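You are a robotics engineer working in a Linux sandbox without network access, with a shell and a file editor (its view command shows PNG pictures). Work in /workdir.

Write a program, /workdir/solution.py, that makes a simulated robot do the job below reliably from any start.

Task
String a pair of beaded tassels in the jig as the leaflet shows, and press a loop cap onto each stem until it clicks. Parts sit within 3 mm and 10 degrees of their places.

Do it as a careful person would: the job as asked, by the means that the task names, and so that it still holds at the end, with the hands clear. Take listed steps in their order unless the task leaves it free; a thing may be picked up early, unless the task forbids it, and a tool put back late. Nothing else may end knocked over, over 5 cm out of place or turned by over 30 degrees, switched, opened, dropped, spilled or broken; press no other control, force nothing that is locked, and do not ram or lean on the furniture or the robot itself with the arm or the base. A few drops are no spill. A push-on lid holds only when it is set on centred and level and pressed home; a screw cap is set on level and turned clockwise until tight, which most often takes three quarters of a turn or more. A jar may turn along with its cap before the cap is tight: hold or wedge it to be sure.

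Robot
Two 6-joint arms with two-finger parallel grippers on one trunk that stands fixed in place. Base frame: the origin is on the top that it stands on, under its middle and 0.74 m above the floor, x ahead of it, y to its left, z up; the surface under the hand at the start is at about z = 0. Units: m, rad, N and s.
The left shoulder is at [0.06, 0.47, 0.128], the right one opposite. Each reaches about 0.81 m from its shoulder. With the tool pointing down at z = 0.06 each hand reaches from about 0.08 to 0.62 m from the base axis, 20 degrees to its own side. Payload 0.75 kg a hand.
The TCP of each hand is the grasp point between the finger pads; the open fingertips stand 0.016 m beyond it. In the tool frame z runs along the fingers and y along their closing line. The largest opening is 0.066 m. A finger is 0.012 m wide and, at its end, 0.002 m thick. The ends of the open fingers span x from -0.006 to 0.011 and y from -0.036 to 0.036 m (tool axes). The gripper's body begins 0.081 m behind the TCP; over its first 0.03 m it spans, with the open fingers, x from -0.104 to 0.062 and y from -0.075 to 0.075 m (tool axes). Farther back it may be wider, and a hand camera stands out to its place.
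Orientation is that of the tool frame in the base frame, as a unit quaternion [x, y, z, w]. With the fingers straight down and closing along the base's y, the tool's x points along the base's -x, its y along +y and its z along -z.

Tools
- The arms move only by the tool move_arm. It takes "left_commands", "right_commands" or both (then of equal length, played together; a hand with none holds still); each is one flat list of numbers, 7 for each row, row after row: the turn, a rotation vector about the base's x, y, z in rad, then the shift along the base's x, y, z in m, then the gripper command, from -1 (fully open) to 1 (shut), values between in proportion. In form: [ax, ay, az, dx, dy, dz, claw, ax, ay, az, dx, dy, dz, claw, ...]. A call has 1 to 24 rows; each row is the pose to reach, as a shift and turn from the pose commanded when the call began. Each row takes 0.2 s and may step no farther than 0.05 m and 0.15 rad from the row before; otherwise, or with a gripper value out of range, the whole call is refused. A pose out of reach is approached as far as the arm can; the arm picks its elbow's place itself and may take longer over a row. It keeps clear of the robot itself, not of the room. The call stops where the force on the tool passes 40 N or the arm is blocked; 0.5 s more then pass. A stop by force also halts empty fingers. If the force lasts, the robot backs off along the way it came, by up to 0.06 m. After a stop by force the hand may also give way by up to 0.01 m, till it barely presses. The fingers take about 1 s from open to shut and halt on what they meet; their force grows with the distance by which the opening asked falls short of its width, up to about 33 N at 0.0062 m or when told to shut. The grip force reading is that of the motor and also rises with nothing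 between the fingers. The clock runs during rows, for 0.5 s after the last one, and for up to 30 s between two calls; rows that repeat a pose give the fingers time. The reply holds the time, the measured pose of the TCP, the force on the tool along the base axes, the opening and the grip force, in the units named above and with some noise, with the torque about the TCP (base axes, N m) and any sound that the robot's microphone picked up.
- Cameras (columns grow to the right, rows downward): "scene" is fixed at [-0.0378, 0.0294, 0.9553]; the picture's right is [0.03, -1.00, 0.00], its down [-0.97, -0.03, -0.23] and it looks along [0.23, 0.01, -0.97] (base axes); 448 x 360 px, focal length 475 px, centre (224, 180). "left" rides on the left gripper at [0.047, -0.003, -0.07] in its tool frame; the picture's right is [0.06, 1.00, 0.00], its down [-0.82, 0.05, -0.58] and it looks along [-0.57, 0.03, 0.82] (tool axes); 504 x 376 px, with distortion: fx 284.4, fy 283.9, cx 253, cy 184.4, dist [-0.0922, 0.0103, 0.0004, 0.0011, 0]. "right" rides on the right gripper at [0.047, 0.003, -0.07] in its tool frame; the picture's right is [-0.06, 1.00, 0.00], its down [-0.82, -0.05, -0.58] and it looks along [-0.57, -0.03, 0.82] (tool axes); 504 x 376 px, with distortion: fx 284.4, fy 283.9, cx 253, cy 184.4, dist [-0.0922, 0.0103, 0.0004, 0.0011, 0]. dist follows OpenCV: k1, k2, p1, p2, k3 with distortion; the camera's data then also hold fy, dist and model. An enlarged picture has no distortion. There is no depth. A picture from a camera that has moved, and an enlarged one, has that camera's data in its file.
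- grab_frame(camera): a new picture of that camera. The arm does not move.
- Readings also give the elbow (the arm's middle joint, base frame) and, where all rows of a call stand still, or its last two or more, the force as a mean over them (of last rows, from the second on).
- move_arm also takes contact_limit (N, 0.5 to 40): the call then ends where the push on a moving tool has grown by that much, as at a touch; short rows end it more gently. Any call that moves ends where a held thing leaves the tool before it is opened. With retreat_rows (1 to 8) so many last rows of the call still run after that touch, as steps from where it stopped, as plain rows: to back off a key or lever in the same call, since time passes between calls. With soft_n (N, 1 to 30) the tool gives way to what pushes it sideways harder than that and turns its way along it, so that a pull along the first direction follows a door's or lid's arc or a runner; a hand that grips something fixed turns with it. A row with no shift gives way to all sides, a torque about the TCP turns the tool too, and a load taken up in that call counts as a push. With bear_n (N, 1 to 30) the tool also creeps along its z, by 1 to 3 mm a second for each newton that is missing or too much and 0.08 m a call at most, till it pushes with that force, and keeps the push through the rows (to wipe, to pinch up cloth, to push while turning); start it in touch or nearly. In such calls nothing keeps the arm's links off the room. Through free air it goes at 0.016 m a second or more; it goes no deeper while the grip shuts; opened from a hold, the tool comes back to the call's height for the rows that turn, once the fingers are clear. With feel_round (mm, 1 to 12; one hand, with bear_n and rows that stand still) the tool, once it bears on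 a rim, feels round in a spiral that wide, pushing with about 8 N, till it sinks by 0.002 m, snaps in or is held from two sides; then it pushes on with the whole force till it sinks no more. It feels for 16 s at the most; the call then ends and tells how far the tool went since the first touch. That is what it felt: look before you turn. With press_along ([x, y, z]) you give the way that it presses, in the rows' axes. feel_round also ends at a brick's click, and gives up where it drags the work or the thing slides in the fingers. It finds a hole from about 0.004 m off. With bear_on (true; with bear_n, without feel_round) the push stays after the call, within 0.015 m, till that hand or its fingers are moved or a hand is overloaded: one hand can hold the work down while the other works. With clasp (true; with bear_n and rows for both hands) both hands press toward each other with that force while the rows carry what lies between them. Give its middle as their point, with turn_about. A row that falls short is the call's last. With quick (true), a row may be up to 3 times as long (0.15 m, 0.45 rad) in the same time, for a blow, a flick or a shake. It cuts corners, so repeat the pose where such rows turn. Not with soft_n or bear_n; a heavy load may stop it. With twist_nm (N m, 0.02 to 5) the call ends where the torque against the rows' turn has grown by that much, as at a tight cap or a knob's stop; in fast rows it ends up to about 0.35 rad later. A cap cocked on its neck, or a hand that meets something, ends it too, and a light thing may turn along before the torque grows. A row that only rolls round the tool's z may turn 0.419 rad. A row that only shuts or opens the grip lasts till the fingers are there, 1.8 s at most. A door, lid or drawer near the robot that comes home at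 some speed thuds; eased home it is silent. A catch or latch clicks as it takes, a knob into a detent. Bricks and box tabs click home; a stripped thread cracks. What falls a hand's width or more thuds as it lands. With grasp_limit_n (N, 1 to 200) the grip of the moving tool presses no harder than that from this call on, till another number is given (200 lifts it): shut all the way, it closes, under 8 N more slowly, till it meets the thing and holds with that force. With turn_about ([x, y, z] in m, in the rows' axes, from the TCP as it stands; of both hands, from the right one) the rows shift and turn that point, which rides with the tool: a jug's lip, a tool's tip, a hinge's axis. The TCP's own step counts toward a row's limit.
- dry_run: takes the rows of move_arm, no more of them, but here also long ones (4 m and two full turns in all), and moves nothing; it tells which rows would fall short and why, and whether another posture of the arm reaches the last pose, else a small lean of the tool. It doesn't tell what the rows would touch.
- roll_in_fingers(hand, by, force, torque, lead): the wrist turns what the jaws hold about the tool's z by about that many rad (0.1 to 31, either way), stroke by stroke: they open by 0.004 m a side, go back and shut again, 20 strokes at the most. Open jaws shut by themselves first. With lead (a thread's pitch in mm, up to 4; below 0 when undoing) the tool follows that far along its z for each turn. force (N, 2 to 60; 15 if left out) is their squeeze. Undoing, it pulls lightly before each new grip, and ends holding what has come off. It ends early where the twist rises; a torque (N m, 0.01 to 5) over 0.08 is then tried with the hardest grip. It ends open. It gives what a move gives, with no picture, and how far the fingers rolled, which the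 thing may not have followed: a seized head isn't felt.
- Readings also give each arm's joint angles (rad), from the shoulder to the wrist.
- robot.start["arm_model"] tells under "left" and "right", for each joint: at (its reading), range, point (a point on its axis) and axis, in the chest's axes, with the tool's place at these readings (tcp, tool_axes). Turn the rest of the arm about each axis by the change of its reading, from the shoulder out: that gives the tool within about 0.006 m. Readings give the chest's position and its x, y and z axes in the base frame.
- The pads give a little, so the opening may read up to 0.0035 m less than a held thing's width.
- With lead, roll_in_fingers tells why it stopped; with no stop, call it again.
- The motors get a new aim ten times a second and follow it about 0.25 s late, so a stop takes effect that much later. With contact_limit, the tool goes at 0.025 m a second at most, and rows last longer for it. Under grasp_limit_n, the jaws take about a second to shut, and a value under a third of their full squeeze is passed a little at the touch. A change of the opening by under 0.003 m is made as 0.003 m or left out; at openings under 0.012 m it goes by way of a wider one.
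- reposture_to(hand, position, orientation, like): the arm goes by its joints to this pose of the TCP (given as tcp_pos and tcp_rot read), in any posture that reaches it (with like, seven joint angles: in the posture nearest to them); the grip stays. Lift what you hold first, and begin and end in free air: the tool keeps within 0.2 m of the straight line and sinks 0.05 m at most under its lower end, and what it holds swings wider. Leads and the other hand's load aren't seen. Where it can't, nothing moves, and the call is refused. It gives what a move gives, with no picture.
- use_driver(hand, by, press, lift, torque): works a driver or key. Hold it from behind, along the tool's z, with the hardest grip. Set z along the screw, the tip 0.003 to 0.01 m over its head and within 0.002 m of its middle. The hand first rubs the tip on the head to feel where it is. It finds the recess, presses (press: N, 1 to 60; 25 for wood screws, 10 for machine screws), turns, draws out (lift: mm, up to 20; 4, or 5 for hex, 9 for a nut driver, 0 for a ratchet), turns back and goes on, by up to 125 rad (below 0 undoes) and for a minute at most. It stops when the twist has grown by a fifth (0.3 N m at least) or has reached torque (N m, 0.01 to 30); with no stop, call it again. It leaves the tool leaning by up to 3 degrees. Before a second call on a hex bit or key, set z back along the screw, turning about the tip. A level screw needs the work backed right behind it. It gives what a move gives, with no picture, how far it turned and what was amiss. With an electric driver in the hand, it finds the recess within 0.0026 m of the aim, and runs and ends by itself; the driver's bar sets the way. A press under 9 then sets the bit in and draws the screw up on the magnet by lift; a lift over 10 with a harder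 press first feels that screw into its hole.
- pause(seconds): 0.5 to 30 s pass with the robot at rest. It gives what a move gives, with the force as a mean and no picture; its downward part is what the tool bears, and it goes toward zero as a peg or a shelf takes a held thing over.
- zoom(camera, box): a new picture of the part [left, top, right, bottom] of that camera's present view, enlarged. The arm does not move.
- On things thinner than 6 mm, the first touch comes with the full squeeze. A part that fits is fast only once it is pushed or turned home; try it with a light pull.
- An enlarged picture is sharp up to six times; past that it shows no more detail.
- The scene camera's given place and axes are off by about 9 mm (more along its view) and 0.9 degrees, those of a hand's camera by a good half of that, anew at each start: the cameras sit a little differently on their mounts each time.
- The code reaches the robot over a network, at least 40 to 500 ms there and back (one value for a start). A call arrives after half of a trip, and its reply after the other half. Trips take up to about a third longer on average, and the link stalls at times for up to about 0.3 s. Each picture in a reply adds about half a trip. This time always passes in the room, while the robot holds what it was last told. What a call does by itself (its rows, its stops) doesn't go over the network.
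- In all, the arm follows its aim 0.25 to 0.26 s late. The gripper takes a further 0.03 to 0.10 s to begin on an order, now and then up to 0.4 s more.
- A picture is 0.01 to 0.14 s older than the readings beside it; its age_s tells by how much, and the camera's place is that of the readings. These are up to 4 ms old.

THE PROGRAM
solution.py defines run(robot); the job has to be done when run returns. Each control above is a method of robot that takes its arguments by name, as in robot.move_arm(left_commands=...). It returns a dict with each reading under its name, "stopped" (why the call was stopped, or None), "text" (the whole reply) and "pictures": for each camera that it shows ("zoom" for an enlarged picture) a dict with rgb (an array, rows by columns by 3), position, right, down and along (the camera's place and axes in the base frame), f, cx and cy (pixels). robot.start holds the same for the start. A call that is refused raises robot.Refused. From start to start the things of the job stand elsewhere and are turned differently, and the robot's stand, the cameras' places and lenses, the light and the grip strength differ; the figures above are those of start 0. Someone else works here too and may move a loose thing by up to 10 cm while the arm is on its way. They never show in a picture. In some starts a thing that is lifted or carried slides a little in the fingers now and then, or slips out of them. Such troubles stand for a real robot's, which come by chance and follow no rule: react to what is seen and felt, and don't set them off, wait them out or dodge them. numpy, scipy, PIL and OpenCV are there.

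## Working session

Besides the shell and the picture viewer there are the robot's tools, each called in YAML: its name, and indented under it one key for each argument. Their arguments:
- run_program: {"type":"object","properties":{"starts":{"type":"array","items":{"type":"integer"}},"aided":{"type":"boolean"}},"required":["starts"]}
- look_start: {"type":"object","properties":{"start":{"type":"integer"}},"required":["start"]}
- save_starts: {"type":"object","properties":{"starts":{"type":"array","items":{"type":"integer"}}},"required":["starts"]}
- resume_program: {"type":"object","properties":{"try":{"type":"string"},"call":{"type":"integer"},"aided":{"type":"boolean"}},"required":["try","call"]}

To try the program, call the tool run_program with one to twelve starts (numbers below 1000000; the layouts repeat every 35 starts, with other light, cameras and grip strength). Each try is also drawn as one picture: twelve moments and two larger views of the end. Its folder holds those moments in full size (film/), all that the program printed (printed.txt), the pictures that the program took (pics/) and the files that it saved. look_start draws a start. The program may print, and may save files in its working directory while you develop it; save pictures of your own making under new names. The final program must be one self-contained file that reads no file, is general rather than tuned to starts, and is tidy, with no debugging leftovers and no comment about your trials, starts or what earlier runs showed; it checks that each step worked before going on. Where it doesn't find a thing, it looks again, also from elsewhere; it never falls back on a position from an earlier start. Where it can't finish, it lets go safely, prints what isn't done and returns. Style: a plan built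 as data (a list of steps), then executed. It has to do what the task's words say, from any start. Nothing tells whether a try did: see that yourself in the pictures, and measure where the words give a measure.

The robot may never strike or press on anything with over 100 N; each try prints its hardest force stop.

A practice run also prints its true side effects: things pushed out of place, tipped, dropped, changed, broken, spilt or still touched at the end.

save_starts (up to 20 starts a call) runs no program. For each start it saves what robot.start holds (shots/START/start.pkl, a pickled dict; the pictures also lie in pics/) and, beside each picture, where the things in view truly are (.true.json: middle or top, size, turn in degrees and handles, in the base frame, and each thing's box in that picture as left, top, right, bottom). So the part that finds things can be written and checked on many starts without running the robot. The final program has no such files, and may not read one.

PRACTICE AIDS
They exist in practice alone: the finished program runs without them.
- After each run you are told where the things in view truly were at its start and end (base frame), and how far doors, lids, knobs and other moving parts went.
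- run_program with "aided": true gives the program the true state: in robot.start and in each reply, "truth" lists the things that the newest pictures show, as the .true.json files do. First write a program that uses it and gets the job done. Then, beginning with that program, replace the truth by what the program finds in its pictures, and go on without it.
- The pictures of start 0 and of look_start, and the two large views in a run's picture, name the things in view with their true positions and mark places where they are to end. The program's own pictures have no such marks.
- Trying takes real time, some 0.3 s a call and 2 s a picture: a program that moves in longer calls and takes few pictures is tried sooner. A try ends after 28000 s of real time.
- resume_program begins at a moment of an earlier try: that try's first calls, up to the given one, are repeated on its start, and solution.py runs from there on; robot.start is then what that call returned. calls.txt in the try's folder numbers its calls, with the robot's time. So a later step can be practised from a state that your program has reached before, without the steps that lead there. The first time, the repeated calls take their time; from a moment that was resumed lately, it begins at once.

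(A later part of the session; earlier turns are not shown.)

```bash
cd /workdir && cat src/e_stock.py src/f_grasp.py src/g_skills.py
```

```text
# ---------------------------------------------------------------- the room and its parts

# Poses of the left hand (x, y, z, yaw, pitch, roll) that the right hand mirrors.
READY, PARKED = (0.25, 0.22, 0.26, 0, 0, 0), (0.28, 0.48, 0.27, -30, 10, 0)
SURVEY = [(0.23, 0.14, 0.24, 70, 35, 5), (0.22, 0.36, 0.24, 60, 35, -25), (0.14, 0.22, 0.24, 20, 30, 0),
          (0.14, 0.16, 0.22, -20, -15, -10), (0.33, 0.18, 0.24, -40, -5, -5), (0.22, 0.25, 0.22, -50, -35, 0),
          (0.19, 0.36, 0.24, -60, 5, 0), (0.31, 0.35, 0.24, -80, 25, 10), (0.33, 0.22, 0.24, -100, 30, 20),
          (0.25, 0.38, 0.24, -130, 35, 0), (0.23, 0.15, 0.24, -170, 35, 10), (0.24, 0.24, 0.24, -190, 30, 0)]


def mirrored(arm, place):
    x, y, z, yaw, pitch, roll = place
    return Pose(np.array([x, y * arm.side, z]), tool_axes(yaw * arm.side * DEG, pitch * DEG, roll * arm.side * DEG))


def survey(arms):
    """Views of the whole table from both hands, which stay above all that stands on it."""
    views = []
    for place in SURVEY:
        follow_together({arm: [arm.kinematics.posture(*mirrored(arm, place))] for arm in arms})
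        views += [arm.look() for arm in arms]
    follow_together({arm: [arm.kinematics.posture(*mirrored(arm, PARKED))] for arm in arms})
    return views


def fit_part(kind, guesses, patches, **options):
    """The best fit from some guesses; for a loop cap, with the turn of its loop."""
    fits = sorted((fit(kind.shape, guess, patches, **options) for guess in guesses), key=lambda found: -found.score)
    if kind.shape is not CAP:
        return fits[0]
    guesses = []
    for body in fits[:3]:
        around = [patch(view, body.position, LOOPED_CAP.extent + 3 * MM, view.held) for view in patches]
        guesses += search(LOOPED_CAP, around, body.axes @ about(2, np.arange(0, 180, 10) * DEG), [0, 0, 0], 1)
    return best_fit(LOOPED_CAP, guesses, patches, **options)


def fit_resting(kind, views, ground, reach, count):
    """A kind's best pose near a point of the ground: upright, or with its axis in one of count directions."""
    size = kind.shape.extent + (12 * MM if kind.shape is CAP else 4 * MM)
    others = directions(count, 0) if kind.two_ended else directions(count)
    options = {"leeway": ([4 * MM, 4 * MM, 1.5 * MM], 15 * DEG)}
    if kind.shape is TASSEL:
        others = about(2, np.arange(0, 360, 6) * DEG) @ about(1, 91 * DEG)
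        options = {"leeway": ([6 * MM, 6 * MM, MM], 3 * DEG), "widths": (3, 2, 1.5, 1, 0.7, 0.5, 0.4)}
    fits = []
    for orientations, height, depth in ((np.eye(3)[None], kind.foot, 0), (others, kind.shape.radius, 3 * MM)):
        patches = [patch(view, ground + UP * height, size + reach) for view in views]
        guesses = search(kind.shape, patches, orientations, [reach, reach, depth], 2 + count // 100)
        fits.append(fit_part(kind, guesses, patches, **options))
    return fits[fits[1].score > 1.06 * fits[0].score]


class Part:
    """Something loose: the kinds that it may be, each with its best pose."""

    def __init__(self, fits, surety):
        self.fits, self.surety, self.examined = fits, surety, False
        self.assume(max(fits, key=lambda kind: fits[kind].score))

    def assume(self, kind):
        self.kind, self.pose = kind, Pose(*self.fits[kind][:2])

    def doubt(self, kind):
        """A cost for taking it to be of a kind."""
        if kind not in self.fits:
            return np.inf
        return -4 * np.log(self.surety) + 12 * (max(found.score for found in self.fits.values()) - self.fits[kind].score)

    def columns(self):
        """Upright cylinders (x, y, radius, top) that hold it."""
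        if self.kind.shape is TASSEL:
            along, radii = np.array([[-19, 0, 20, *range(40, 134, 10)], [14, 13, 13] + [5] * 10]) * MM
            x, y, z = (self.pose.position + along[:, None] * self.pose.axes[:, 2]).T
            return list(zip(x, y, radii, z + radii))
        points, (x, y, z) = self.kind.shape.points @ self.pose.axes.T, self.pose.position
        columns = [(x, y, norm(points[:, :2]).max(), z + points[:, 2].max())]
        if self.kind.shape is CAP:
            x, y, z = self.pose.position + self.pose.axes[:, 2] * 11.4 * MM
            columns.append((x, y, 5 * MM, z + 5 * MM))
        return columns


class Stem:
    """A socket of the jig and what is strung in it."""

    def __init__(self, arm, socket):
        self.arm, self.strung = arm, []
        self.place(socket)

    def place(self, socket):
        self.socket, self.tip = socket, socket + UP * (TASSEL_LENGTH - SOCKET_DEPTH)

    def bare(self):
        """The length of stem above the last part."""
        return TASSEL_LENGTH - sum(kind.rise for kind in self.strung)

    def seat(self, kind):
        """Where the next part's origin comes to rest."""
        return self.tip + UP * (kind.foot - self.bare())

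    def stations(self, kind, gap=6 * MM):
        """Where the next part's origin is just before it goes on, and where it is let go."""
        if kind.shape is TASSEL:
            return [self.socket + UP * (kind.foot + 6 * MM), self.socket + UP * (kind.foot - SOCKET_DEPTH)]
        depth = min(self.bare() - (2 * MM if kind.shape is CAP else gap), 45 * MM)
        return [self.tip + UP * (kind.foot + 5 * MM), self.tip + UP * (kind.foot - depth)]

    def columns(self):
        x, y, z = self.tip
        columns = [(x, y, 3 * MM, z)] if self.strung else []
        for kind, top in zip(self.strung, z - TASSEL_LENGTH + np.cumsum([kind.rise for kind in self.strung])):
            columns.append((x, y, kind.shape.radius, top + (26 * MM if kind.shape is CAP else 0)))
        return columns


class Room:
    """The table and what is on it."""

    def __init__(self, arms, views, features):
        self.arms, self.parts, self.blanks, self.stale = arms, [], [], False
        self.overview = Overview(views, 14 * MM, 1.5 * MM)
        self.jig, self.leaflet = find_jig(views), find_leaflet(features, self.overview)
        rough = Overview(views, BOARD_SIZE[2], 3 * MM).wooden_blocks(BOARD_SIZE, False)[:2]
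        self.boards = [board for board in (fit_block(BOARD, pose, views) for pose in rough) if board.score > 0.25]
        self.clutter = find_clutter(self.overview, self.boxes())
        pins = grid([-1, 0, 1], [-1, 0, 1], [0]) * PIN_PITCH
        self.fixtures = ROBOT_COLUMNS + [(x, y, 2.5 * MM, PIN_TOP) for board in self.boards
                                         for x, y, _ in board.position + pins @ board.axes.T]
        sockets = min([self.sockets(), self.sockets()[::-1]],
                      key=lambda pair: sum(norm(pair - [arm.kinematics.shoulder for arm in arms]) ** 4))
        self.stems = [Stem(arm, socket) for arm, socket in zip(arms, sockets)]
        self.find_parts(views)
        self.fixtures += [(*part.pose.position[:2], 19 * MM, PIN_TOP + MM) for part in self.parts
                          if part.kind.shape is TASSEL]

    def sockets(self):
        return self.jig.position + np.outer([SOCKET_OFFSET, -SOCKET_OFFSET], self.jig.axes[:, 0])

    def boxes(self):
        return [self.leaflet, solid(self.jig, JIG_SIZE), *(solid(board, BOARD_SIZE) for board in self.boards)]

    def obstacles(self, arm, without=()):
        things = [thing for thing in self.parts + self.stems if thing not in without]
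        others = [(*other.pose().position[:2], 0.11, 0.6) for other in self.arms if other is not arm]
        return Obstacles(self, arm, self.fixtures + others + [column for thing in things for column in thing.columns()])

    def ground(self, point):
        """The point of the table, a board or the jig that lies under another."""
        tops = [box.position[2] + box.half[2] for box in self.boxes()[1:] if box_distance(box, point * [1, 1, 0]) < -MM]
        return np.r_[point[:2], max(tops, default=0)]

    def sightings(self, views):
        """Rows of a colour, a point where something small of that colour shows, and how clearly."""
        for z, on_jig in ((11 * MM, False), (JIG_SIZE[2] + 8 * MM, True)):
            overview = Overview(views, z, 1.2 * MM)
            cells = overview.ground
            area = (box_distance(self.boxes()[1], cells * [1, 1, 0]) < 0) == on_jig
            area &= (self.overview.at(self.clutter, cells) > 9 * MM) & (box_distance(self.leaflet, cells) > -4 * MM)
            for x, y, radius in [column[:3] for column in ROBOT_COLUMNS] + [(*s[:2], 22 * MM) for s in self.sockets()]:
                area &= norm(cells[..., :2] - [x, y]) > radius
            maps = {colour: cv2.GaussianBlur(np.float32(mask), (0, 0), 4) * 1.8
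                    for colour, mask in colour_masks(overview.tint).items()}
            maps["plain"] = overview.glints() / 2
            for colour, image in maps.items():
                for cell in overview.peaks(image, 0.5, 14 * MM):
                    if area[tuple(cell)] and cells[tuple(cell)][0] > -0.03:
                        yield colour, cells[tuple(cell)], min(image[tuple(cell)], 1)

    def find_parts(self, views):
        self.parts = []
        for colour, point, clearness in self.sightings(views):
            near = best_views(views, point + 12 * MM * heading(np.arange(6)), 4)
            if not near or any(norm((point - blank)[:2]) < 5 * MM for blank in self.blanks):
                continue
            fits = {kind: fit_resting(kind, near, self.ground(point), 7 * MM, 40)
                    for kind in KINDS.values() if kind.colour == colour}
            score = max(found.score for found in fits.values())
            self.parts.append(Part(fits, clearness * np.clip(score / 0.4, 0.1, 1)))
        parts, self.parts = sorted(self.parts, key=lambda part: -part.surety), []
        for part in parts:
            if part.surety > 0.3 and all(norm((part.pose.position - other.pose.position)[:2]) > 11 * MM
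                                         for other in self.parts):
                self.parts.append(part)
        self.stale = False


# ---------------------------------------------------------------- choosing grasps

YAWS = np.arange(-180, 180, 15) * DEG
# The tool's pitch against a part's axis.
PITCHES = np.arange(-40, 71, 5) * DEG
# Where a part may lie between the pads (tool x, y, z), with a cost for being near their ends.
PAD_SPOTS, PAD_COSTS = np.array([(4, 0, 8), (4, 0, 10.5), (4, 0, 12.5), (2, 0, 13), (6, 0, 12.5)]) * MM, [0, 0.3, 1, 2, 2]
APPROACH = 32 * MM
Grasp = namedtuple("Grasp", "tool way jaws held cost")


def within(outer, inner):
    """A pose that is given in another's axes, in the axes of the base."""
    return Pose(outer.position + (outer.axes @ inner.position[..., None])[..., 0], outer.axes @ inner.axes)


def inverse(pose):
    axes = np.swapaxes(pose.axes, -1, -2)
    return Pose(-(axes @ pose.position[..., None])[..., 0], axes)


def shifted(pose, shift):
    return Pose(pose.position + shift, pose.axes)


def pick_row(poses, index):
    return Pose(poses.position[index], poses.axes[index])


def holds(kind, pitch, spot=PAD_SPOTS[2]):
    """A part's pose in the tool's axes when gripped at a pitch and at a spot of the pads."""
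    axes = np.swapaxes(tool_axes(0 * pitch, pitch), -1, -2)
    return Pose(spot - axes[..., 2] * kind.hold, axes)


def load_spheres(kind, held):
    if kind.shape is TASSEL:
        along, radii = np.array([[-19, 0, 23, 54], [16, 14, 14, 8]]) * MM
    else:
        along, radii = np.zeros(1), np.array([kind.shape.extent])
    return np.c_[held.position + along[:, None] * held.axes[:, 2], radii]


def overhang(kind, held):
    """How far the fingertips reach below a held part's lower face."""
    tips = FINGER[:2] - held.position[..., None, :]
    return -(tips @ held.axes[..., 2:])[..., 0].min(-1) - kind.foot


def pose_costs(obstacles, stations, opening, least):
    """For tool poses that go through some stations: a cost that grows with strain and narrow gaps."""
    postures = [obstacles.kinematics.posture(*station) for station in stations]
    costs = np.max([obstacles.strain(q) for q in postures], 0)
    costs[(np.abs(np.diff(postures, axis=0)) > 1).any((0, 2))] = np.inf
    gaps = np.full(len(costs), np.inf)
    for q in postures:
        alive = np.isfinite(costs) & (gaps > least)
        gaps[alive] = np.minimum(gaps[alive], obstacles.clearance(q[alive], hand_spheres(opening)))
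    return np.where(gaps > least, costs + (2.5 * MM / (np.abs(gaps - least) + 1.2 * MM)) ** 2, np.inf)


def deliveries(obstacles, kind, held, places, yaws=YAWS):
    """For each hold and each yaw: the cost of leading the part upright through some places."""
    hold, yaw = grid(np.arange(len(held.position)), np.arange(len(yaws))).T
    stations = [within(Pose(place, about(2, yaws[yaw])), inverse(pick_row(held, hold))) for place in places]
    return pose_costs(obstacles, stations, kind.width + 6 * MM, 0).reshape(-1, len(yaws))


def upright_frames(part):
    """Axes of a part with each end that may be the upper one along z, and y level."""
    ups = part.pose.axes[:, 2] * np.array([[1], [-1]])[:1 + part.kind.two_ended]
    return about(2, np.arctan2(ups[:, 1], ups[:, 0])) @ about(1, np.arccos(np.clip(ups[:, 2], -1, 1)))


def best_grasp(obstacles, part, pitch_costs, near=None):
    """The cheapest grasp of a part, given what each pitch costs later on; None if there is none."""
    kind, frames = part.kind, upright_frames(part)
    end, yaw, pitch, spot = grid(*map(np.arange, map(len, (frames, YAWS, PITCHES, PAD_SPOTS)))).T
    held = holds(kind, PITCHES[pitch], PAD_SPOTS[spot])
    tool = within(Pose(part.pose.position, frames[end] @ about(2, YAWS[yaw])), inverse(held))
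    costs = pitch_costs[pitch] + np.take(PAD_COSTS, spot) + (angle_between(tool.axes[:, :, 2], -UP) / 0.6) ** 2
    costs += (tool.axes[:, 2, 1] / 0.2) ** 2
    if near is not None:
        costs += np.sum(np.square(tool.axes - near), (1, 2)) / 0.2
    usable = np.isfinite(costs) & (tool.axes[:, 2, 2] < -0.6) & (np.abs(tool.axes[:, 2, 1]) < 0.45)
    if kind.shape is CAP:
        usable &= overhang(kind, held) < 0.5 * MM
    rows = np.flatnonzero(usable)
    tool, held, costs = pick_row(tool, rows), pick_row(held, rows), costs[rows]
    way = APPROACH * unit(UP - tool.axes[:, :, 1] * tool.axes[:, 2:, 1])
    stations, options = [shifted(tool, way * share) for share in (0, 0.35, 1)], []
    for gap, penalty in ((5.5 * MM, 0), (3 * MM, 2)):
        jaws = max(kind.width + 2 * gap, 14 * MM)
        total = costs + penalty + pose_costs(obstacles, stations, jaws, 0.5 * MM)
        if np.isfinite(total).any():
            i = total.argmin()
            options.append(Grasp(pick_row(tool, i), way[i], jaws, pick_row(held, i), total[i]))
            if total[i] < costs.min() + 3:
                break
    return min(options, key=lambda grasp: grasp.cost, default=None)


def pitch_costs(obstacles, kind, places):
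    """What each pitch costs when the part is led through some places."""
    costs = deliveries(obstacles, kind, holds(kind, PITCHES), places).min(1)
    return costs + ((PITCHES - 8 * DEG) / (20 * DEG if kind.shape is TASSEL else 40 * DEG)) ** 2


def viewpoint(arm, obstacles, point, shunned=None):
    """A clear pose from which the camera looks down on a point, not too near a shunned place."""
    yaw, pitch, back = grid(YAWS, np.arange(-30, 61, 15) * DEG, [45 * MM, 75 * MM, 120 * MM]).T
    axes = tool_axes(yaw, pitch)
    tools = Pose(point - axes[:, :, 2] * back[:, None] - axes[:, :, 0] * 10 * MM, axes)
    cameras = within(tools, Pose(*arm.kinematics.camera_in_tool())).position
    costs = pose_costs(obstacles, [tools], arm.jaws, 5 * MM) + back / 0.05
    costs += ((angle_between(cameras - point, UP) - 24 * DEG) / (12 * DEG)) ** 2
    costs += 0.3 * np.sum(np.square(arm.kinematics.posture(*tools) - arm.q), 1)
    if shunned is not None:
        costs += 20 * (angle_between(cameras - point, shunned - point) < 25 * DEG)
    return pick_row(tools, costs.argmin()) if np.isfinite(costs).any() else None


def lookout(arm, obstacles, hover, target, size, shunned):
    """A pose near the hover from which the camera sees a target past the fingers and their load."""
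    kind, held = arm.load
    offsets = grid(np.arange(-60, 61, 10), np.arange(-60, 61, 10), [5, 20]) * MM
    postures = arm.kinematics.posture(hover.position + offsets, np.broadcast_to(hover.axes, (len(offsets), 3, 3)))
    view = arm.sight(arm.kinematics.posture(*hover))
    sights, load = target - offsets - view.position, within(hover, held).position - view.position
    seen = angle_between(sights, load) > size / norm(sights) + (kind.shape.radius + 3 * MM) / norm(load)
    seen &= view.shows((target - offsets)[:, None] + size * np.array([X, -X, Y, -Y])).reshape(-1, 4).all(1)
    costs = obstacles.strain(postures) + (norm(offsets) / 0.04) ** 2 + 100 * ~seen
    costs += ((angle_between(sights, -UP) - 24 * DEG) / (10 * DEG)) ** 2
    costs += 200 * (obstacles.clearance(postures, arm.spheres()) < 3 * MM)
    if shunned is not None:
        costs += 20 * (angle_between(sights, target - shunned) < 15 * DEG)
    return shifted(hover, offsets[costs.argmin()])


# ---------------------------------------------------------------- handling parts

GRIP_FORCE = 15
SOCKET_DEPTH = 26 * MM
SOCKET = Shape([], [circle(radius, 1.5, 0, 0, 48) for radius in (14.4, 17.2)])
Load = namedtuple("Load", "part held")


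class Stem:
    """A socket of the jig and what is strung in it."""

    def __init__(self, arm, socket):
        self.arm, self.socket, self.strung = arm, socket, []
        self.tip = socket + UP * (TASSEL_LENGTH - SOCKET_DEPTH)

    def bare(self):
        """The length of stem above the last part."""
        return TASSEL_LENGTH - sum(kind.rise for kind in self.strung)

    def columns(self):
        x, y, z = self.tip
        return [(x, y, 13 * MM, z - self.bare()), (x, y, 3 * MM, z)] if self.strung else []


def rod(length):
    """The end of a stem, with its origin at the tip."""
    end = revolved(arc(1.2, 1.2, -90, 90, -1.2))
    return Shape([np.vstack([end, end - UP * length]), end, end], spacing=0.4 * MM)


def travel(room, arm, goal):
    spheres = hand_spheres(arm.opening if arm.load else max(arm.jaws, arm.opening))
    if arm.load:
        spheres = np.vstack([spheres, load_spheres(arm.load.part.kind, arm.load.held)])
    arm.follow(room.obstacles(arm).route(arm.q, arm.kinematics.posture(*goal), spheres))


def middle_of(kind, pose):
    return pose.position + pose.axes[:, 2] * (TASSEL_LENGTH / 2 if kind.shape is TASSEL else 0)


def examine(arm, part):
    """Measures a part anew from where the arm is."""
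    kind, pose = part.kind, part.pose
    if kind.shape is TASSEL:
        view = arm.look()
        found = fit_tassel([view], pose.position, 3 * MM)
    else:
        view = arm.zoom(pose.position, kind.shape.extent + 6 * MM)
        patches = [patch(view, pose.position, kind.shape.extent + 8 * MM)]
        guesses = search(kind.shape, patches, pose.axes @ directions(12, 0.95), [4 * MM, 4 * MM, 0], 2)
        found = best_fit(kind.shape, guesses, patches, leeway=([4 * MM, 4 * MM, 1 * MM], 10 * DEG))
    DEV('examine', kind, found, view, pose)  # dev
    part.pose = Pose(*found[:2])


def examine_load(arm):
    """Measures how the part lies in the fingers."""
    part, held = arm.load
    kind = part.kind
    centre = held.position + held.axes[:, 2] * (30 * MM if kind.shape is TASSEL else 0)
    radius = 35 * MM if kind.shape is TASSEL else kind.shape.extent + 5 * MM
    view = arm.zoom(within(arm.pose(), Pose(centre, np.eye(3))).position, radius).in_tool()
    patches = [patch(view, centre, radius + 3 * MM, held=True)]
    if kind.shape is TASSEL:
        found = fit(TASSEL, held, patches, (4, 3, 2, 1.5, 1, 0.7, 0.5, 0.4), ([6 * MM, 4 * MM, 1 * MM], 3 * DEG))
    else:
        guesses = search(kind.shape, patches, about(1, np.arange(-24, 25, 8) * DEG) @ held.axes, [3 * MM, 1 * MM, 0], 2)
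        found = best_fit(kind.shape, guesses, patches, leeway=([2 * MM, 0.5 * MM, 1.5 * MM], 6 * DEG))
    DEV('held', kind, found, view, held)  # dev
    arm.load = Load(part, Pose(*found[:2]))


def pick(room, arm, part, costs):
    obstacles = room.obstacles(arm, [part])
    grasp = best_grasp(obstacles, part, costs)
    arm.jaws = grasp.jaws
    travel(room, arm, shifted(grasp.tool, grasp.way))
    examine(arm, part)
    grasp = best_grasp(obstacles, part, costs, arm.pose().axes)
    arm.jaws, spot = grasp.jaws, PAD_SPOTS[1]
    arm.settle(shifted(grasp.tool, grasp.way * 0.6), spot, [2 * MM, 2 * MM, 5 * MM], tries=2)
    arm.settle(grasp.tool, spot, [1.5 * MM, 1.5 * MM, 1 * MM], 0.15, 3)
    DEV('grasp', arm, grasp)  # dev
    arm.set_jaws(0, grasp_limit_n=GRIP_FORCE)
    held = within(inverse(arm.pose()), Pose(part.pose.position, grasp.tool.axes @ grasp.held.axes))
    DEV('shut', arm, held)  # dev
    room.parts.remove(part)
    arm.load = Load(part, held)
    arm.follow(arm.line(shifted(arm.pose(), UP * APPROACH)), 0.4)


def upright(arm, place):
    """The tool's pose, nearest to the present one, that has the held part upright at a place."""
    held, tool = arm.load.held, arm.pose().axes
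    tool = swing(tool @ held.axes[:, 2], UP) @ tool
    return Pose(place - tool @ held.position, tool)


def lookout(obstacles, arm, hover, target, size):
    """A pose near the hover from which the camera sees the target past the fingers and their load."""
    kind, held = arm.load.part.kind, arm.load.held
    offsets = grid(np.arange(-60, 61, 10), np.arange(-60, 61, 10), [5, 20]) * MM
    postures = arm.kinematics.posture(hover.position + offsets, np.broadcast_to(hover.axes, (len(offsets), 3, 3)))
    view, hidden = arm.sight(arm.kinematics.posture(*hover)), within(hover, held).position
    sights = target - offsets - view.position
    apart = angle_between(sights, hidden - view.position) - size / norm(sights)
    seen = apart > (13 * MM if kind.shape is TASSEL else kind.shape.extent) / norm(hidden - view.position)
    around = (target - offsets)[:, None] + size * np.array([X, -X, Y, -Y])
    seen &= view.shows(around).reshape(-1, 4).all(1)
    costs = obstacles.strain(postures) + (norm(offsets) / 0.04) ** 2 + 100 * ~seen
    costs += ((angle_between(sights, -UP) - 25 * DEG) / (10 * DEG)) ** 2
    spheres = np.vstack([hand_spheres(arm.opening), load_spheres(kind, held)])
    return shifted(hover, offsets[np.argmin(costs + 100 * (obstacles.clearance(postures, spheres) < 3 * MM))])


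def stations(stem, kind):
    """Where a part's origin is above its target, and where it is let go at the lowest."""
    if kind.shape is TASSEL:
        return [stem.socket + UP * 8 * MM, stem.socket - UP * SOCKET_DEPTH]
    return [stem.tip + UP * (kind.foot + 5 * MM), stem.tip + UP * (kind.foot - min(stem.bare() - 6 * MM, 45 * MM))]


def bring(room, arm, stem):
    """Carries the load to just above its target, and measures both on the way."""
    kind, held = arm.load.part.kind, arm.load.held
    places = stations(stem, kind)
    costs = deliveries(room.obstacles(arm, [stem]), kind, pick_row(held, None), places)[0]
    tools = within(Pose(places[0], about(2, YAWS)), inverse(held))
    costs += 0.15 * np.sum(np.square(arm.kinematics.posture(*tools) - arm.q), 1)
    target, size = (stem.socket, 19 * MM) if kind.shape is TASSEL else (stem.tip, 6 * MM)
    travel(room, arm, lookout(room.obstacles(arm), arm, pick_row(tools, costs.argmin()), target, size))
    examine_load(arm)
    view = arm.zoom(target, size + 8 * MM)
    shape = SOCKET if kind.shape is TASSEL else rod(min(stem.bare() - 2 * MM, 12 * MM))
    patches = [patch(view, target, shape.extent + 10 * MM)]
    found = best_fit(shape, search(shape, patches, [np.eye(3)], [4 * MM, 4 * MM, 0], 1), patches,
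                     widths=(0.6, 0.4, 0.3, 0.25), leeway=([3 * MM, 3 * MM, 0.2 * MM], 1.5 * DEG))
    DEV('target', shape, found, view, Pose(target, np.eye(3)))  # dev
    if kind.shape is TASSEL:
        stem.socket = found.position
    stem.tip = np.r_[found.position[:2], stem.tip[2]]


def thread(room, arm, stem):
    kind, held = arm.load.part.kind, arm.load.held
    above, below = stations(stem, kind)
    entry = held.position - held.axes[:, 2] * kind.foot
    hover = upright(arm, above)
    arm.follow(arm.line(shifted(hover, UP * 5 * MM)), 0.4)
    arm.settle(hover, entry, [0.8 * MM, 0.8 * MM, 2.5 * MM], 0.15)
    DEV('hover', arm, hover, entry)  # dev
    for depth in (12 * MM, above[2] - below[2]):
        goal = shifted(hover, -UP * depth)
        arm.glide(goal, 0.1)
        DEV('down', arm, goal, entry)  # dev
    DEV('in', arm, stem)  # dev
    arm.set_jaws(max(kind.width + 10 * MM, 16 * MM))
    arm.load = None
    stem.strung.append(kind)
    here = arm.pose()
    arm.follow(arm.line(shifted(here, UP * (stem.tip[2] + 28 * MM - here.position[2]))), 0.6)
    DEV('done', arm, stem)  # dev
```

```bash
cd /workdir && cat exp5.py devlog.py rec.py show.sh sv.py t_det.py; ls tmp runs
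```

```text
from load import load
S=load(); from sol import *
import devlog; from devlog import out,ST
SURVEY=[(0.23,0.14,0.24,70,35,5),(0.22,0.36,0.24,60,35,-25),(0.14,0.22,0.24,20,30,0),(0.14,0.16,0.22,-20,-15,-10),(0.33,0.18,0.24,-40,-5,-5),(0.22,0.25,0.22,-50,-35,0),(0.19,0.36,0.24,-60,5,0),(0.31,0.35,0.24,-80,25,10),(0.33,0.22,0.24,-100,30,20),(0.25,0.38,0.24,-130,35,0),(0.23,0.15,0.24,-170,35,10),(0.24,0.24,0.24,-190,30,0)]
NM={'pink tassel':'tassel','brass bell cap':'bell cap','pink silk ball':'silk ball','blue silk ball':'spare bead','stone spacer':'stone spacer','green drum bead':'drum bead','red drum bead':'spare bead','pearl bead':'pearl','brass loop cap':'loop cap'}

def pose_of(a,ps):
    x,y,z,yaw,pitch,roll=ps
    return Pose(np.array([x,y*a.side,z]),tool_axes(yaw*DEG*a.side,pitch*DEG,roll*DEG*a.side))
def goto(A,ps): follow_together({a:[a.kinematics.posture(*pose_of(a,ps))] for a in A})
PARK=(0.2,0.36,0.27,-30,10,0)
def main(robot):
    ST['robot']=robot
    A=[Arm(robot,h) for h in HANDS]; views=[]; T={}
    goto(A,(0.25,0.22,0.26,0,0,0))
    for ps in SURVEY:
        goto(A,ps)
        for a in A:
            views.append(a.look())
            for t in robot.last['truth']: T[t['name'],tuple(t['centre'])]=t
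    K=[a.kinematics for a in A]; P,ag=calibrate(K,views); m=level(K,views); room=Room(A,views,P@turn(m[:3]).T+m[3:])
    T=list(T.values()); ST['off']=off=(room.jig.position-[t for t in T if 'jig' in t['name']][0]['centre'])*[1,1,0]; out('off',off*1e3,ag)
    for t in T:
        if t['name'] not in NM: continue
        k=KINDS[NM[t['name']]]; p=np.array(t['centre'])+off; ax=np.eye(3)
        if k.name=='tassel': p[2]=.008; room.fixtures.append((p[0],p[1],.019,.016))
        elif k.name=='loop cap' and t['tilt']==0: p[2]-=.005
        elif 5<t['tilt']<175 or k.name=='loop cap':
            f=fit_kind(k,best_views(views,p+12*MM*heading(np.arange(6)),5),p,[5*MM,5*MM,5*MM if k.name=='loop cap' else 0],150); p,ax=f[:2]; out(k.name,t['tilt'],np.arccos(ax[2,2])/DEG,f.score)
        room.parts.append(Part(k,Pose(p,ax)))
    so=[room.jig.position+s*SOCKET_OFFSET*room.jig.axes[:,0] for s in (1,-1)]
    so=min([so,so[::-1]],key=lambda o:max(norm(s-a.kinematics.shoulder) for s,a in zip(o,A)))
    room.stems=[Stem(a,s) for a,s in zip(A,so)]
    goto(A,PARK)
    stem=room.stems[0]; a=stem.arm
    for name in ['tassel','bell cap','silk ball','stone spacer','drum bead','stone spacer','pearl']:
        k=KINDS[name]; part=[p for p in room.parts if p.kind is k and p.pose.position[1]*a.side>0][0]; out('-----',name)
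        pick(room,a,part,pitch_costs(room.obstacles(a,[stem,part]),k,stations(stem,k)))
        bring(room,a,stem); thread(room,a,stem)
    k=KINDS['loop cap']; part=[p for p in room.parts if p.kind is k and p.pose.position[1]*a.side>0][0]; out('-----cap')
    pick(room,a,part,pitch_costs(room.obstacles(a,[stem,part]),k,stations(stem,k)))
    bring(room,a,stem)
    held=a.load.held; above,below=stations(stem,k); entry=held.position-held.axes[:,2]*k.foot; hover=upright(a,above)
    a.follow(a.line(shifted(hover,UP*5*MM)),.4); a.settle(hover,entry,[.8*MM,.8*MM,2.5*MM],.15); S.DEV('hover',a,hover,entry)
    a.set_jaws(0,grasp_limit_n=200)
    for d in range(7,50,3):
        goal=shifted(hover,-UP*d*MM); q=a.kinematics.posture(*goal)
        a.slack=np.sign(q-a.kinematics.posture(*hover))*(np.abs(q-a.kinematics.posture(*hover))>.002)
        r=play({a:[q+a.lead()]*3}); S.DEV('down',a,goal,entry); out('   d',d,'lag',(q-a.q)*1e3,[k for k in r if not k.startswith(('left','right','chest'))])
        if d%9==1: S.DEV('in',a,stem); out(devlog.near_truth(stem.socket*[1,1,0]))
        if r['stopped'] or 'click' in r['text']: out(r['text']); break
    a.follow(a.line(a.pose()),.3); S.DEV('in',a,stem)
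    a.set_jaws(.024); a.follow(a.line(shifted(a.pose(),UP*.03))); S.DEV('done',a,stem)
"""development only: prints and pictures"""
import sys,numpy as np,cv2,time
import sol; from sol import *
from viz import draw
np.set_printoptions(precision=1,suppress=True,linewidth=200)
ST={'n':0,'robot':None,'off':np.zeros(3),'t0':time.time()}
def out(*a):
    r=ST['robot']; print(f'[{r.n} {r.clock:.0f}s]',*a,file=ST.setdefault('f',open('dev.txt','w')) if 'f' not in ST else ST['f'],flush=True)
def save(tag,im):
    ST['n']+=1; cv2.putText(im,f"{ST['n']} {tag}",(3,14),0,.45,(0,255,255),1,cv2.LINE_AA); cv2.imwrite(f"d{ST['n']:03d}_{tag.split()[0]}.jpg",im)
def near_truth(p,r=.03):
    T=ST['robot'].last.get('truth',[]); return [(t['name'].split()[-2][:5],*[int(round(v)) for v in (np.array(t['centre'])+ST['off']-p)*1e3],t['tilt']) for t in T if norm((np.array(t['centre'])+ST['off']-p)[:2])<r]
def DEV(tag,*a):
    r=ST['robot']
    if tag in('examine','held','target','check'):
        k,f,view,g=a; sh=k.shape if hasattr(k,'shape') else k; nm=getattr(k,'name','')
        c=f.position+(f.axes[:,2]*(.08 if tag=='examine' else .03) if sh is TASSEL else 0); rad=(.1 if tag=='examine' else .04) if sh is TASSEL else sh.extent+5*MM
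        save(f'{tag} {nm} {f.score:.2f}',draw(sh,f,patch(view,c,rad),260))
        out(tag,nm,f'#{ST["n"]} score {f.score:.2f} at',f.position*1e3,'moved',(f.position-g.position)*1e3,f'turned {angle_between(f.axes[:,2],g.axes[:,2])/DEG:.0f} tilt {angle_between(f.axes[:,2],UP)/DEG:.0f}',near_truth(f.position,.008) if tag=='examine' else '')
    elif tag=='grasp':
        arm,g=a; out(tag,'miss',arm.miss(g.tool,PAD_SPOTS[1])*1e3,f'cost {g.cost:.1f} jaws {g.jaws*1e3:.0f} tilt {angle_between(g.tool.axes[:,2],-UP)/DEG:.0f} pitch {np.arctan2(g.held.axes[0,2],-g.held.axes[2,2])/DEG:.0f} spot',g.held.position*1e3)
    elif tag=='shut':
        arm,h=a; out(tag,f'opening {arm.opening*1e3:.1f} force',r.last[arm.hand+'_finger_force'],h.position*1e3)
    elif tag in('hover','down'):
        arm,g,e=a; out(tag,'miss',arm.miss(g,e)*1e3,'F',r.last[arm.hand+'_contact_force'],f'op {arm.opening*1e3:.1f}',r.last['stopped'] or '',[l for l in r.last['text'].split('\n') if 'sound' in l or 'hear' in l])
    elif tag in('in','done'):
        arm,stem=a; v=arm.zoom(stem.tip-UP*(.02 if tag=='in' else .04),.03); save(tag,cv2.resize(v.rgb[:,64:440,::-1],(260,260),interpolation=cv2.INTER_AREA))
        if tag=='done': out(tag,f'#{ST["n"]}',near_truth(stem.socket*[1,1,0]))
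    else: out(tag,*a)
sol.DEV=DEV
"""development only: records calls for replay"""
import pickle,cv2,numpy as np,time
def pack(r):
    r=dict(r)
    if 'pictures' in r: r['pictures']={k:{**v,'rgb':cv2.imencode('.png',v['rgb'],[cv2.IMWRITE_PNG_COMPRESSION,1])[1]} for k,v in r['pictures'].items()}
    return r
def unpack(r):
    r=dict(r)
    if 'pictures' in r: r['pictures']={k:{**v,'rgb':cv2.imdecode(v['rgb'],1)} for k,v in r['pictures'].items()}
    return r
class Rec:
    def __init__(s,robot):
        s._r=robot; s.start=robot.start; s.Refused=robot.Refused; s.f=open('log.pkl','wb'); s.n=0; s.clock=0; s.truth={}; s.put(('start',{},pack(robot.start)))
    def put(s,x): pickle.dump(x,s.f); s.f.flush()
    def __getattr__(s,name):
        def call(**kw):
            try: r=getattr(s._r,name)(**kw)
            except s.Refused as e:
                s.put((name,kw,{'refused':str(e)})); raise
            s.n+=1; s.clock=r.get('clock',s.clock); s.last=r; s.put((name,kw,pack(r))); return r
        return call
def read(run):
    out=[]; f=open(run+'/log.pkl','rb')
    while True:
        try: out.append(pickle.load(f))
        except Exception: return out
class End(BaseException): pass
class Replay:
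    class Refused(Exception): pass
    def __init__(s,run): s.L=read(run); s.start=unpack(s.L[0][2]); s.i=0; s.n=0; s.clock=0
    def __getattr__(s,name):
        def call(**kw):
            s.i+=1
            if s.i>=len(s.L) or s.L[s.i][0]!=name: raise End(f'replay ends at {s.i}: {name}')
            r=s.L[s.i][2]
            if 'refused' in r: raise s.Refused(r['refused'])
            s.n+=1; s.clock=r.get('clock',s.clock); s.last=r; return unpack(r)
        return call
# show.sh RUNPREFIX [first last] : montage of the dev pictures
cd /workdir; d=$(ls -d runs/$1* | tail -1); python3 - $d ${2:-0} ${3:-999} <<'P'
import sys,glob; from mont import mont
F=[f for f in sorted(glob.glob(sys.argv[1]+'/d[0-9]*.jpg')) if int(sys.argv[2])<=int(f.split('/')[-1][1:4])<=int(sys.argv[3])]
mont(F,'tmp/m.png',min(7,len(F)))
P
"""dev: survey views of a logged run"""
from load import load
S=load(); from sol import *
import rec,pickle,os
np.set_printoptions(precision=2,suppress=True,linewidth=200)
def survey_views(run,n=24):
    L=rec.read('runs/'+run); start=rec.unpack(L[0][2]); K={h:Kinematics(start,h) for h in HANDS}; views=[]; last=start; truth={}
    for name,kw,r in L:
        for t in r.get('truth',[]) if len(views)<n else []: truth.setdefault((t['name'],tuple(t['centre'])),t)
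        if 'left_opening' in r: last=r
        if name=='grab_frame' and len(views)<n:
            h=kw['camera']; views.append(View(rec.unpack(r)['pictures'][h],K[h],last[h+'_opening']))
    return K,views,list(truth.values())
from sv import *
import time,sys,glob
NM={'pink tassel':'tassel','brass bell cap':'bell cap','pink silk ball':'silk ball','blue silk ball':'spare bead','stone spacer':'stone spacer','green drum bead':'drum bead','red drum bead':'spare bead','pearl bead':'pearl','brass loop cap':'loop cap'}
for f in sorted(glob.glob('tmp/0*.pkl'))[int(sys.argv[1])::2]:
    K,views,T,P,*_=pickle.load(open(f,'rb')); t0=time.time()
    class A:
        def __init__(s,k): s.kinematics=k
    R=Room([A(k) for k in K.values()],views,P)
    off=R.jig.position-[t for t in T if 'jig' in t['name']][0]['centre']; off[2]=0; T=[t for t in T if t['name'] in NM]; used=set(); o=[]
    for p in R.parts:
        pos=p.pose.position; d=[norm((pos-off-t['centre'])[:2]) for t in T]; k=np.argmin(d); t=T[k]; sc={k.name[:5]:round(float(v.score),2) for k,v in p.fits.items()}
        if d[k]>.012: o.append(f'FALSE {p.surety:.2f} {sc} {(pos*1e3).round()}'); continue
        used.add(k); tl=np.arccos(p.pose.axes[2,2])/DEG; tt=t['tilt']
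        if p.kind.two_ended: tl,tt=min(tl,180-tl),min(tt,180-tt)
        c=pos+p.pose.axes[:,2]*{'tassel':.051,'loop cap':.005}.get(p.kind.name,0); e=(c-off-t['centre'])*1e3
        if p.kind.name!=NM[t['name']] or p.surety<.7 or (abs(tl-tt)>20 or norm(e)>4) and p.kind.name!='spare bead': o.append(f"{t['name']} {p.surety:.2f} {sc} tilt {tt}->{tl:.0f} {e.round()}")
    print(f[4:-4],len(R.parts),len(T),'missed',[t['name'] for k,t in enumerate(T) if k not in used],round(time.time()-t0),''.join('\n   '+x for x in o))
runs:
002_start1
004_start8
005_start0
006_start0
006_start8
007_start2
008_start1
008_start15
008_start22
008_start3
009_start1
009_start15
010_start10
010_start11
010_start12
010_start4
010_start5
010_start6
010_start7
010_start9
011_start1
012_start3
013_start19
014_start19

tmp:
008_start22.pkl
008_start3.pkl
009_start1.pkl
009_start15.pkl
010_start11.pkl
010_start12.pkl
010_start5.pkl
010_start7.pkl
014_start19.pkl
a.txt
b.txt
fits.pkl
m.png
m1.png
m2.png
o.txt
o0.txt
o1.txt
```

```bash
cd /workdir && sed -i 's/return fits\[fits\[1\].score > 1.06 \* fits\[0\].score\]/return fits[1] if fits[1].score > 1.06 * fits[0].score else fits[0]/' src/e_stock.py && mv src/g_skills.py old/g_skills_014.py && (export OMP_NUM_THREADS=1 OPENBLAS_NUM_THREADS=1; python3 t_det.py 0 > tmp/o0.txt 2>&1 & python3 t_det.py 1 > tmp/o1.txt 2>&1; wait); cat tmp/o0.txt tmp/o1.txt | cut -c1-150 | head -90
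```

```text
008_start22 28 17 missed [] 32 
   pink silk ball 1.00 {'tasse': 0.18, 'silk ': 0.68} tilt 0->77 [-1.  1. -2.]
   pink silk ball 1.00 {'tasse': 0.22, 'silk ': 0.68} tilt 0->78 [ 0. -2. -1.]
   brass bell cap 1.00 {'bell ': 0.5, 'loop ': 0.29} tilt 0->5 [ 1. -2. -4.]
   stone spacer 0.98 {'stone': 0.45, 'pearl': 0.45} tilt 0->54 [ 0. -2.  2.]
   FALSE 0.97 {'bell ': 0.39, 'loop ': 0.17} [-27. 322.  14.]
   FALSE 0.93 {'spare': 0.37} [305. -73.  19.]
   brass loop cap 0.92 {'bell ': 0.21, 'loop ': 0.37} tilt 90->113 [ 0. -2. -4.]
   stone spacer 0.89 {'stone': 0.35, 'pearl': 0.36} tilt 36->79 [-2.  2.  2.]
   pearl bead 0.88 {'stone': 0.36, 'pearl': 0.51} tilt 0->75 [ 0. -3. -0.]
   FALSE 0.86 {'bell ': 0.34, 'loop ': 0.18} [-29. 365.  10.]
   FALSE 0.71 {'bell ': 0.43, 'loop ': 0.25} [-22. -62.  13.]
   FALSE 0.64 {'stone': 0.32, 'pearl': 0.29} [ 376. -531.   12.]
   FALSE 0.63 {'bell ': 0.53, 'loop ': 0.2} [-22. 108.  14.]
   FALSE 0.55 {'bell ': 0.47, 'loop ': 0.19} [-25. 151.  11.]
   FALSE 0.47 {'stone': 0.33, 'pearl': 0.28} [346. 124.  13.]
   FALSE 0.45 {'stone': 0.29, 'pearl': 0.23} [247. 217.   4.]
   FALSE 0.35 {'stone': 0.2, 'pearl': 0.15} [ 555. -530.   10.]
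   FALSE 0.32 {'stone': 0.19, 'pearl': 0.16} [ 509. -535.   10.]
009_start1 22 18 missed [] 31 
   pink silk ball 1.00 {'tasse': 0.21, 'silk ': 0.64} tilt 0->83 [-0.  1. -2.]
   pink silk ball 1.00 {'tasse': 0.2, 'silk ': 0.66} tilt 0->85 [ 0. -1. -2.]
   brass bell cap 1.00 {'bell ': 0.47, 'loop ': 0.22} tilt 29->124 [ 2.  3. -5.]
   brass loop cap 0.92 {'bell ': 0.18, 'loop ': 0.37} tilt 0->176 [  1.  -1. -14.]
   green drum bead 0.85 {'drum ': 0.34} tilt 90->47 [ 1. -0. -2.]
   pearl bead 0.81 {'stone': 0.31, 'pearl': 0.5} tilt 46->80 [-0. -1. -0.]
   brass loop cap 0.71 {'bell ': 0.25, 'loop ': 0.3} tilt 90->159 [-1. -2. -6.]
   stone spacer 0.66 {'stone': 0.26, 'pearl': 0.27} tilt 0->89 [-1. -1.  5.]
   green drum bead 0.66 {'drum ': 0.26} tilt 0->9 [ 1.  2. -1.]
   stone spacer 0.57 {'stone': 0.3, 'pearl': 0.26} tilt 35->47 [-0.  1.  0.]
   FALSE 0.50 {'stone': 0.22, 'pearl': 0.16} [387. 197.  12.]
   FALSE 0.46 {'stone': 0.26, 'pearl': 0.2} [213. -62.  11.]
   FALSE 0.37 {'stone': 0.25, 'pearl': 0.25} [162. 430.   6.]
   FALSE 0.32 {'stone': 0.19, 'pearl': 0.2} [ 100. -377.    6.]
010_start11 21 16 missed [] 28 
   pink silk ball 1.00 {'tasse': 0.18, 'silk ': 0.68} tilt 0->75 [ 3.  0. -4.]
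   pink silk ball 1.00 {'tasse': 0.18, 'silk ': 0.67} tilt 0->89 [-3. -1. -3.]
   pink tassel 1.00 {'tasse': 0.5, 'silk ': 0.36} tilt 0->0 [-3. -2. -1.]
   pink tassel 1.00 {'tasse': 0.49, 'silk ': 0.32} tilt 0->1 [ 4.  0. -2.]
   brass bell cap 1.00 {'bell ': 0.5, 'loop ': 0.3} tilt 0->3 [ 3. -0. -3.]
   FALSE 1.00 {'spare': 0.65} [258. 144.  16.]
   pearl bead 1.00 {'stone': 0.32, 'pearl': 0.5} tilt 0->75 [-3. -1. -2.]
   pearl bead 0.91 {'stone': 0.34, 'pearl': 0.48} tilt 0->80 [ 2.  0. -1.]
   brass loop cap 0.90 {'bell ': 0.19, 'loop ': 0.36} tilt 0->174 [ -1.  -2. -14.]
   green drum bead 0.74 {'drum ': 0.3} tilt 1->8 [-3. -1. -3.]
   FALSE 0.69 {'spare': 0.28} [ 254. -172.   19.]
   green drum bead 0.67 {'drum ': 0.27} tilt 0->48 [ 5.  5. -4.]
   brass loop cap 0.67 {'bell ': 0.22, 'loop ': 0.27} tilt 90->151 [ -7.   0. -10.]
   stone spacer 0.58 {'stone': 0.32, 'pearl': 0.25} tilt 43->52 [1. 1. 1.]
   FALSE 0.44 {'stone': 0.19, 'pearl': 0.19} [403. 135.   5.]
   FALSE 0.38 {'stone': 0.18, 'pearl': 0.14} [ -0. -58.  11.]
   FALSE 0.37 {'stone': 0.25, 'pearl': 0.22} [170. 422.   7.]
010_start5 20 15 missed [] 28 
   pink silk ball 1.00 {'tasse': 0.25, 'silk ': 0.71} tilt 0->89 [ 1.  1. -4.]
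   pink silk ball 1.00 {'tasse': 0.15, 'silk ': 0.63} tilt 0->87 [-2. -1. -2.]
   brass bell cap 1.00 {'bell ': 0.47, 'loop ': 0.24} tilt 0->78 [-6. -2. -3.]
   FALSE 1.00 {'spare': 0.7} [262. 147.  17.]
   pearl bead 0.89 {'stone': 0.29, 'pearl': 0.46} tilt 0->87 [-3. -1. -1.]
   FALSE 0.83 {'bell ': 0.24, 'loop ': 0.33} [ 247. -242.   10.]
   FALSE 0.67 {'spare': 0.27} [ 260. -172.   21.]
   green drum bead 0.65 {'drum ': 0.26} tilt 0->10 [ 1. -2. -1.]
   brass loop cap 0.61 {'bell ': 0.23, 'loop ': 0.29} tilt 90->143 [ 3. -1. -6.]
   green drum bead 0.59 {'drum ': 0.24} tilt 0->11 [-2. -1. -4.]
   FALSE 0.51 {'stone': 0.22, 'pearl': 0.17} [ 11. -52.  11.]
   FALSE 0.34 {'stone': 0.21, 'pearl': 0.16} [ 112. -377.   11.]
014_start19 24 15 missed [] 30 
   pink silk ball 1.00 {'tasse': 0.23, 'silk ': 0.68} tilt 0->85 [ 0.  0. -2.]
   pink silk ball 1.00 {'tasse': 0.21, 'silk ': 0.67} tilt 0->79 [-1. -0. -2.]
   FALSE 1.00 {'spare': 0.68} [260. 197.  18.]
   brass loop cap 0.99 {'bell ': 0.18, 'loop ': 0.4} tilt 0->175 [  1.   1. -13.]
   pearl bead 0.95 {'stone': 0.37, 'pearl': 0.48} tilt 0->82 [ 0.  0. -0.]
   FALSE 0.87 {'bell ': 0.17, 'loop ': 0.35} [ 271. -169.   14.]
   pearl bead 0.85 {'stone': 0.3, 'pearl': 0.46} tilt 0->84 [-2. -0.  0.]
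   FALSE 0.81 {'spare': 0.32} [ 262. -124.   19.]
   green drum bead 0.64 {'drum ': 0.26} tilt 0->8 [-3. -2.  1.]
   FALSE 0.44 {'stone': 0.3, 'pearl': 0.25} [ 165. -424.    7.]
   FALSE 0.44 {'stone': 0.22, 'pearl': 0.18} [293. 114.  13.]
   stone spacer 0.43 {'stone': 0.25, 'pearl': 0.23} tilt 41->7 [ 2. -1. -3.]
   FALSE 0.42 {'stone': 0.33, 'pearl': 0.21} [337.  80.  11.]
   FALSE 0.42 {'stone': 0.26, 'pearl': 0.22} [265. -65.  13.]
   FALSE 0.40 {'stone': 0.16, 'pearl': 0.11} [507. 308.   9.]
   FALSE 0.35 {'stone': 0.24, 'pearl': 0.21} [116. 367.   6.]
008_start3 23 16 missed [] 27 
   pink silk ball 1.00 {'tasse': 0.23, 'silk ': 0.61} tilt 0->61 [ 1.  0. -1.]
   pink silk ball 1.00 {'tasse': 0.14, 'silk ': 0.7} tilt 0->86 [-2. -1. -2.]
   brass bell cap 1.00 {'bell ': 0.47, 'loop ': 0.24} tilt 32->129 [ 1. -2. -5.]
   FALSE 1.00 {'spare': 0.66} [250. 101.  18.]
   FALSE 0.84 {'stone': 0.4, 'pearl': 0.25} [453.  80.  11.]
   FALSE 0.73 {'spare': 0.29} [ 248. -215.   20.]
   green drum bead 0.71 {'drum ': 0.28} tilt 0->25 [ 2. -1.  1.]
```

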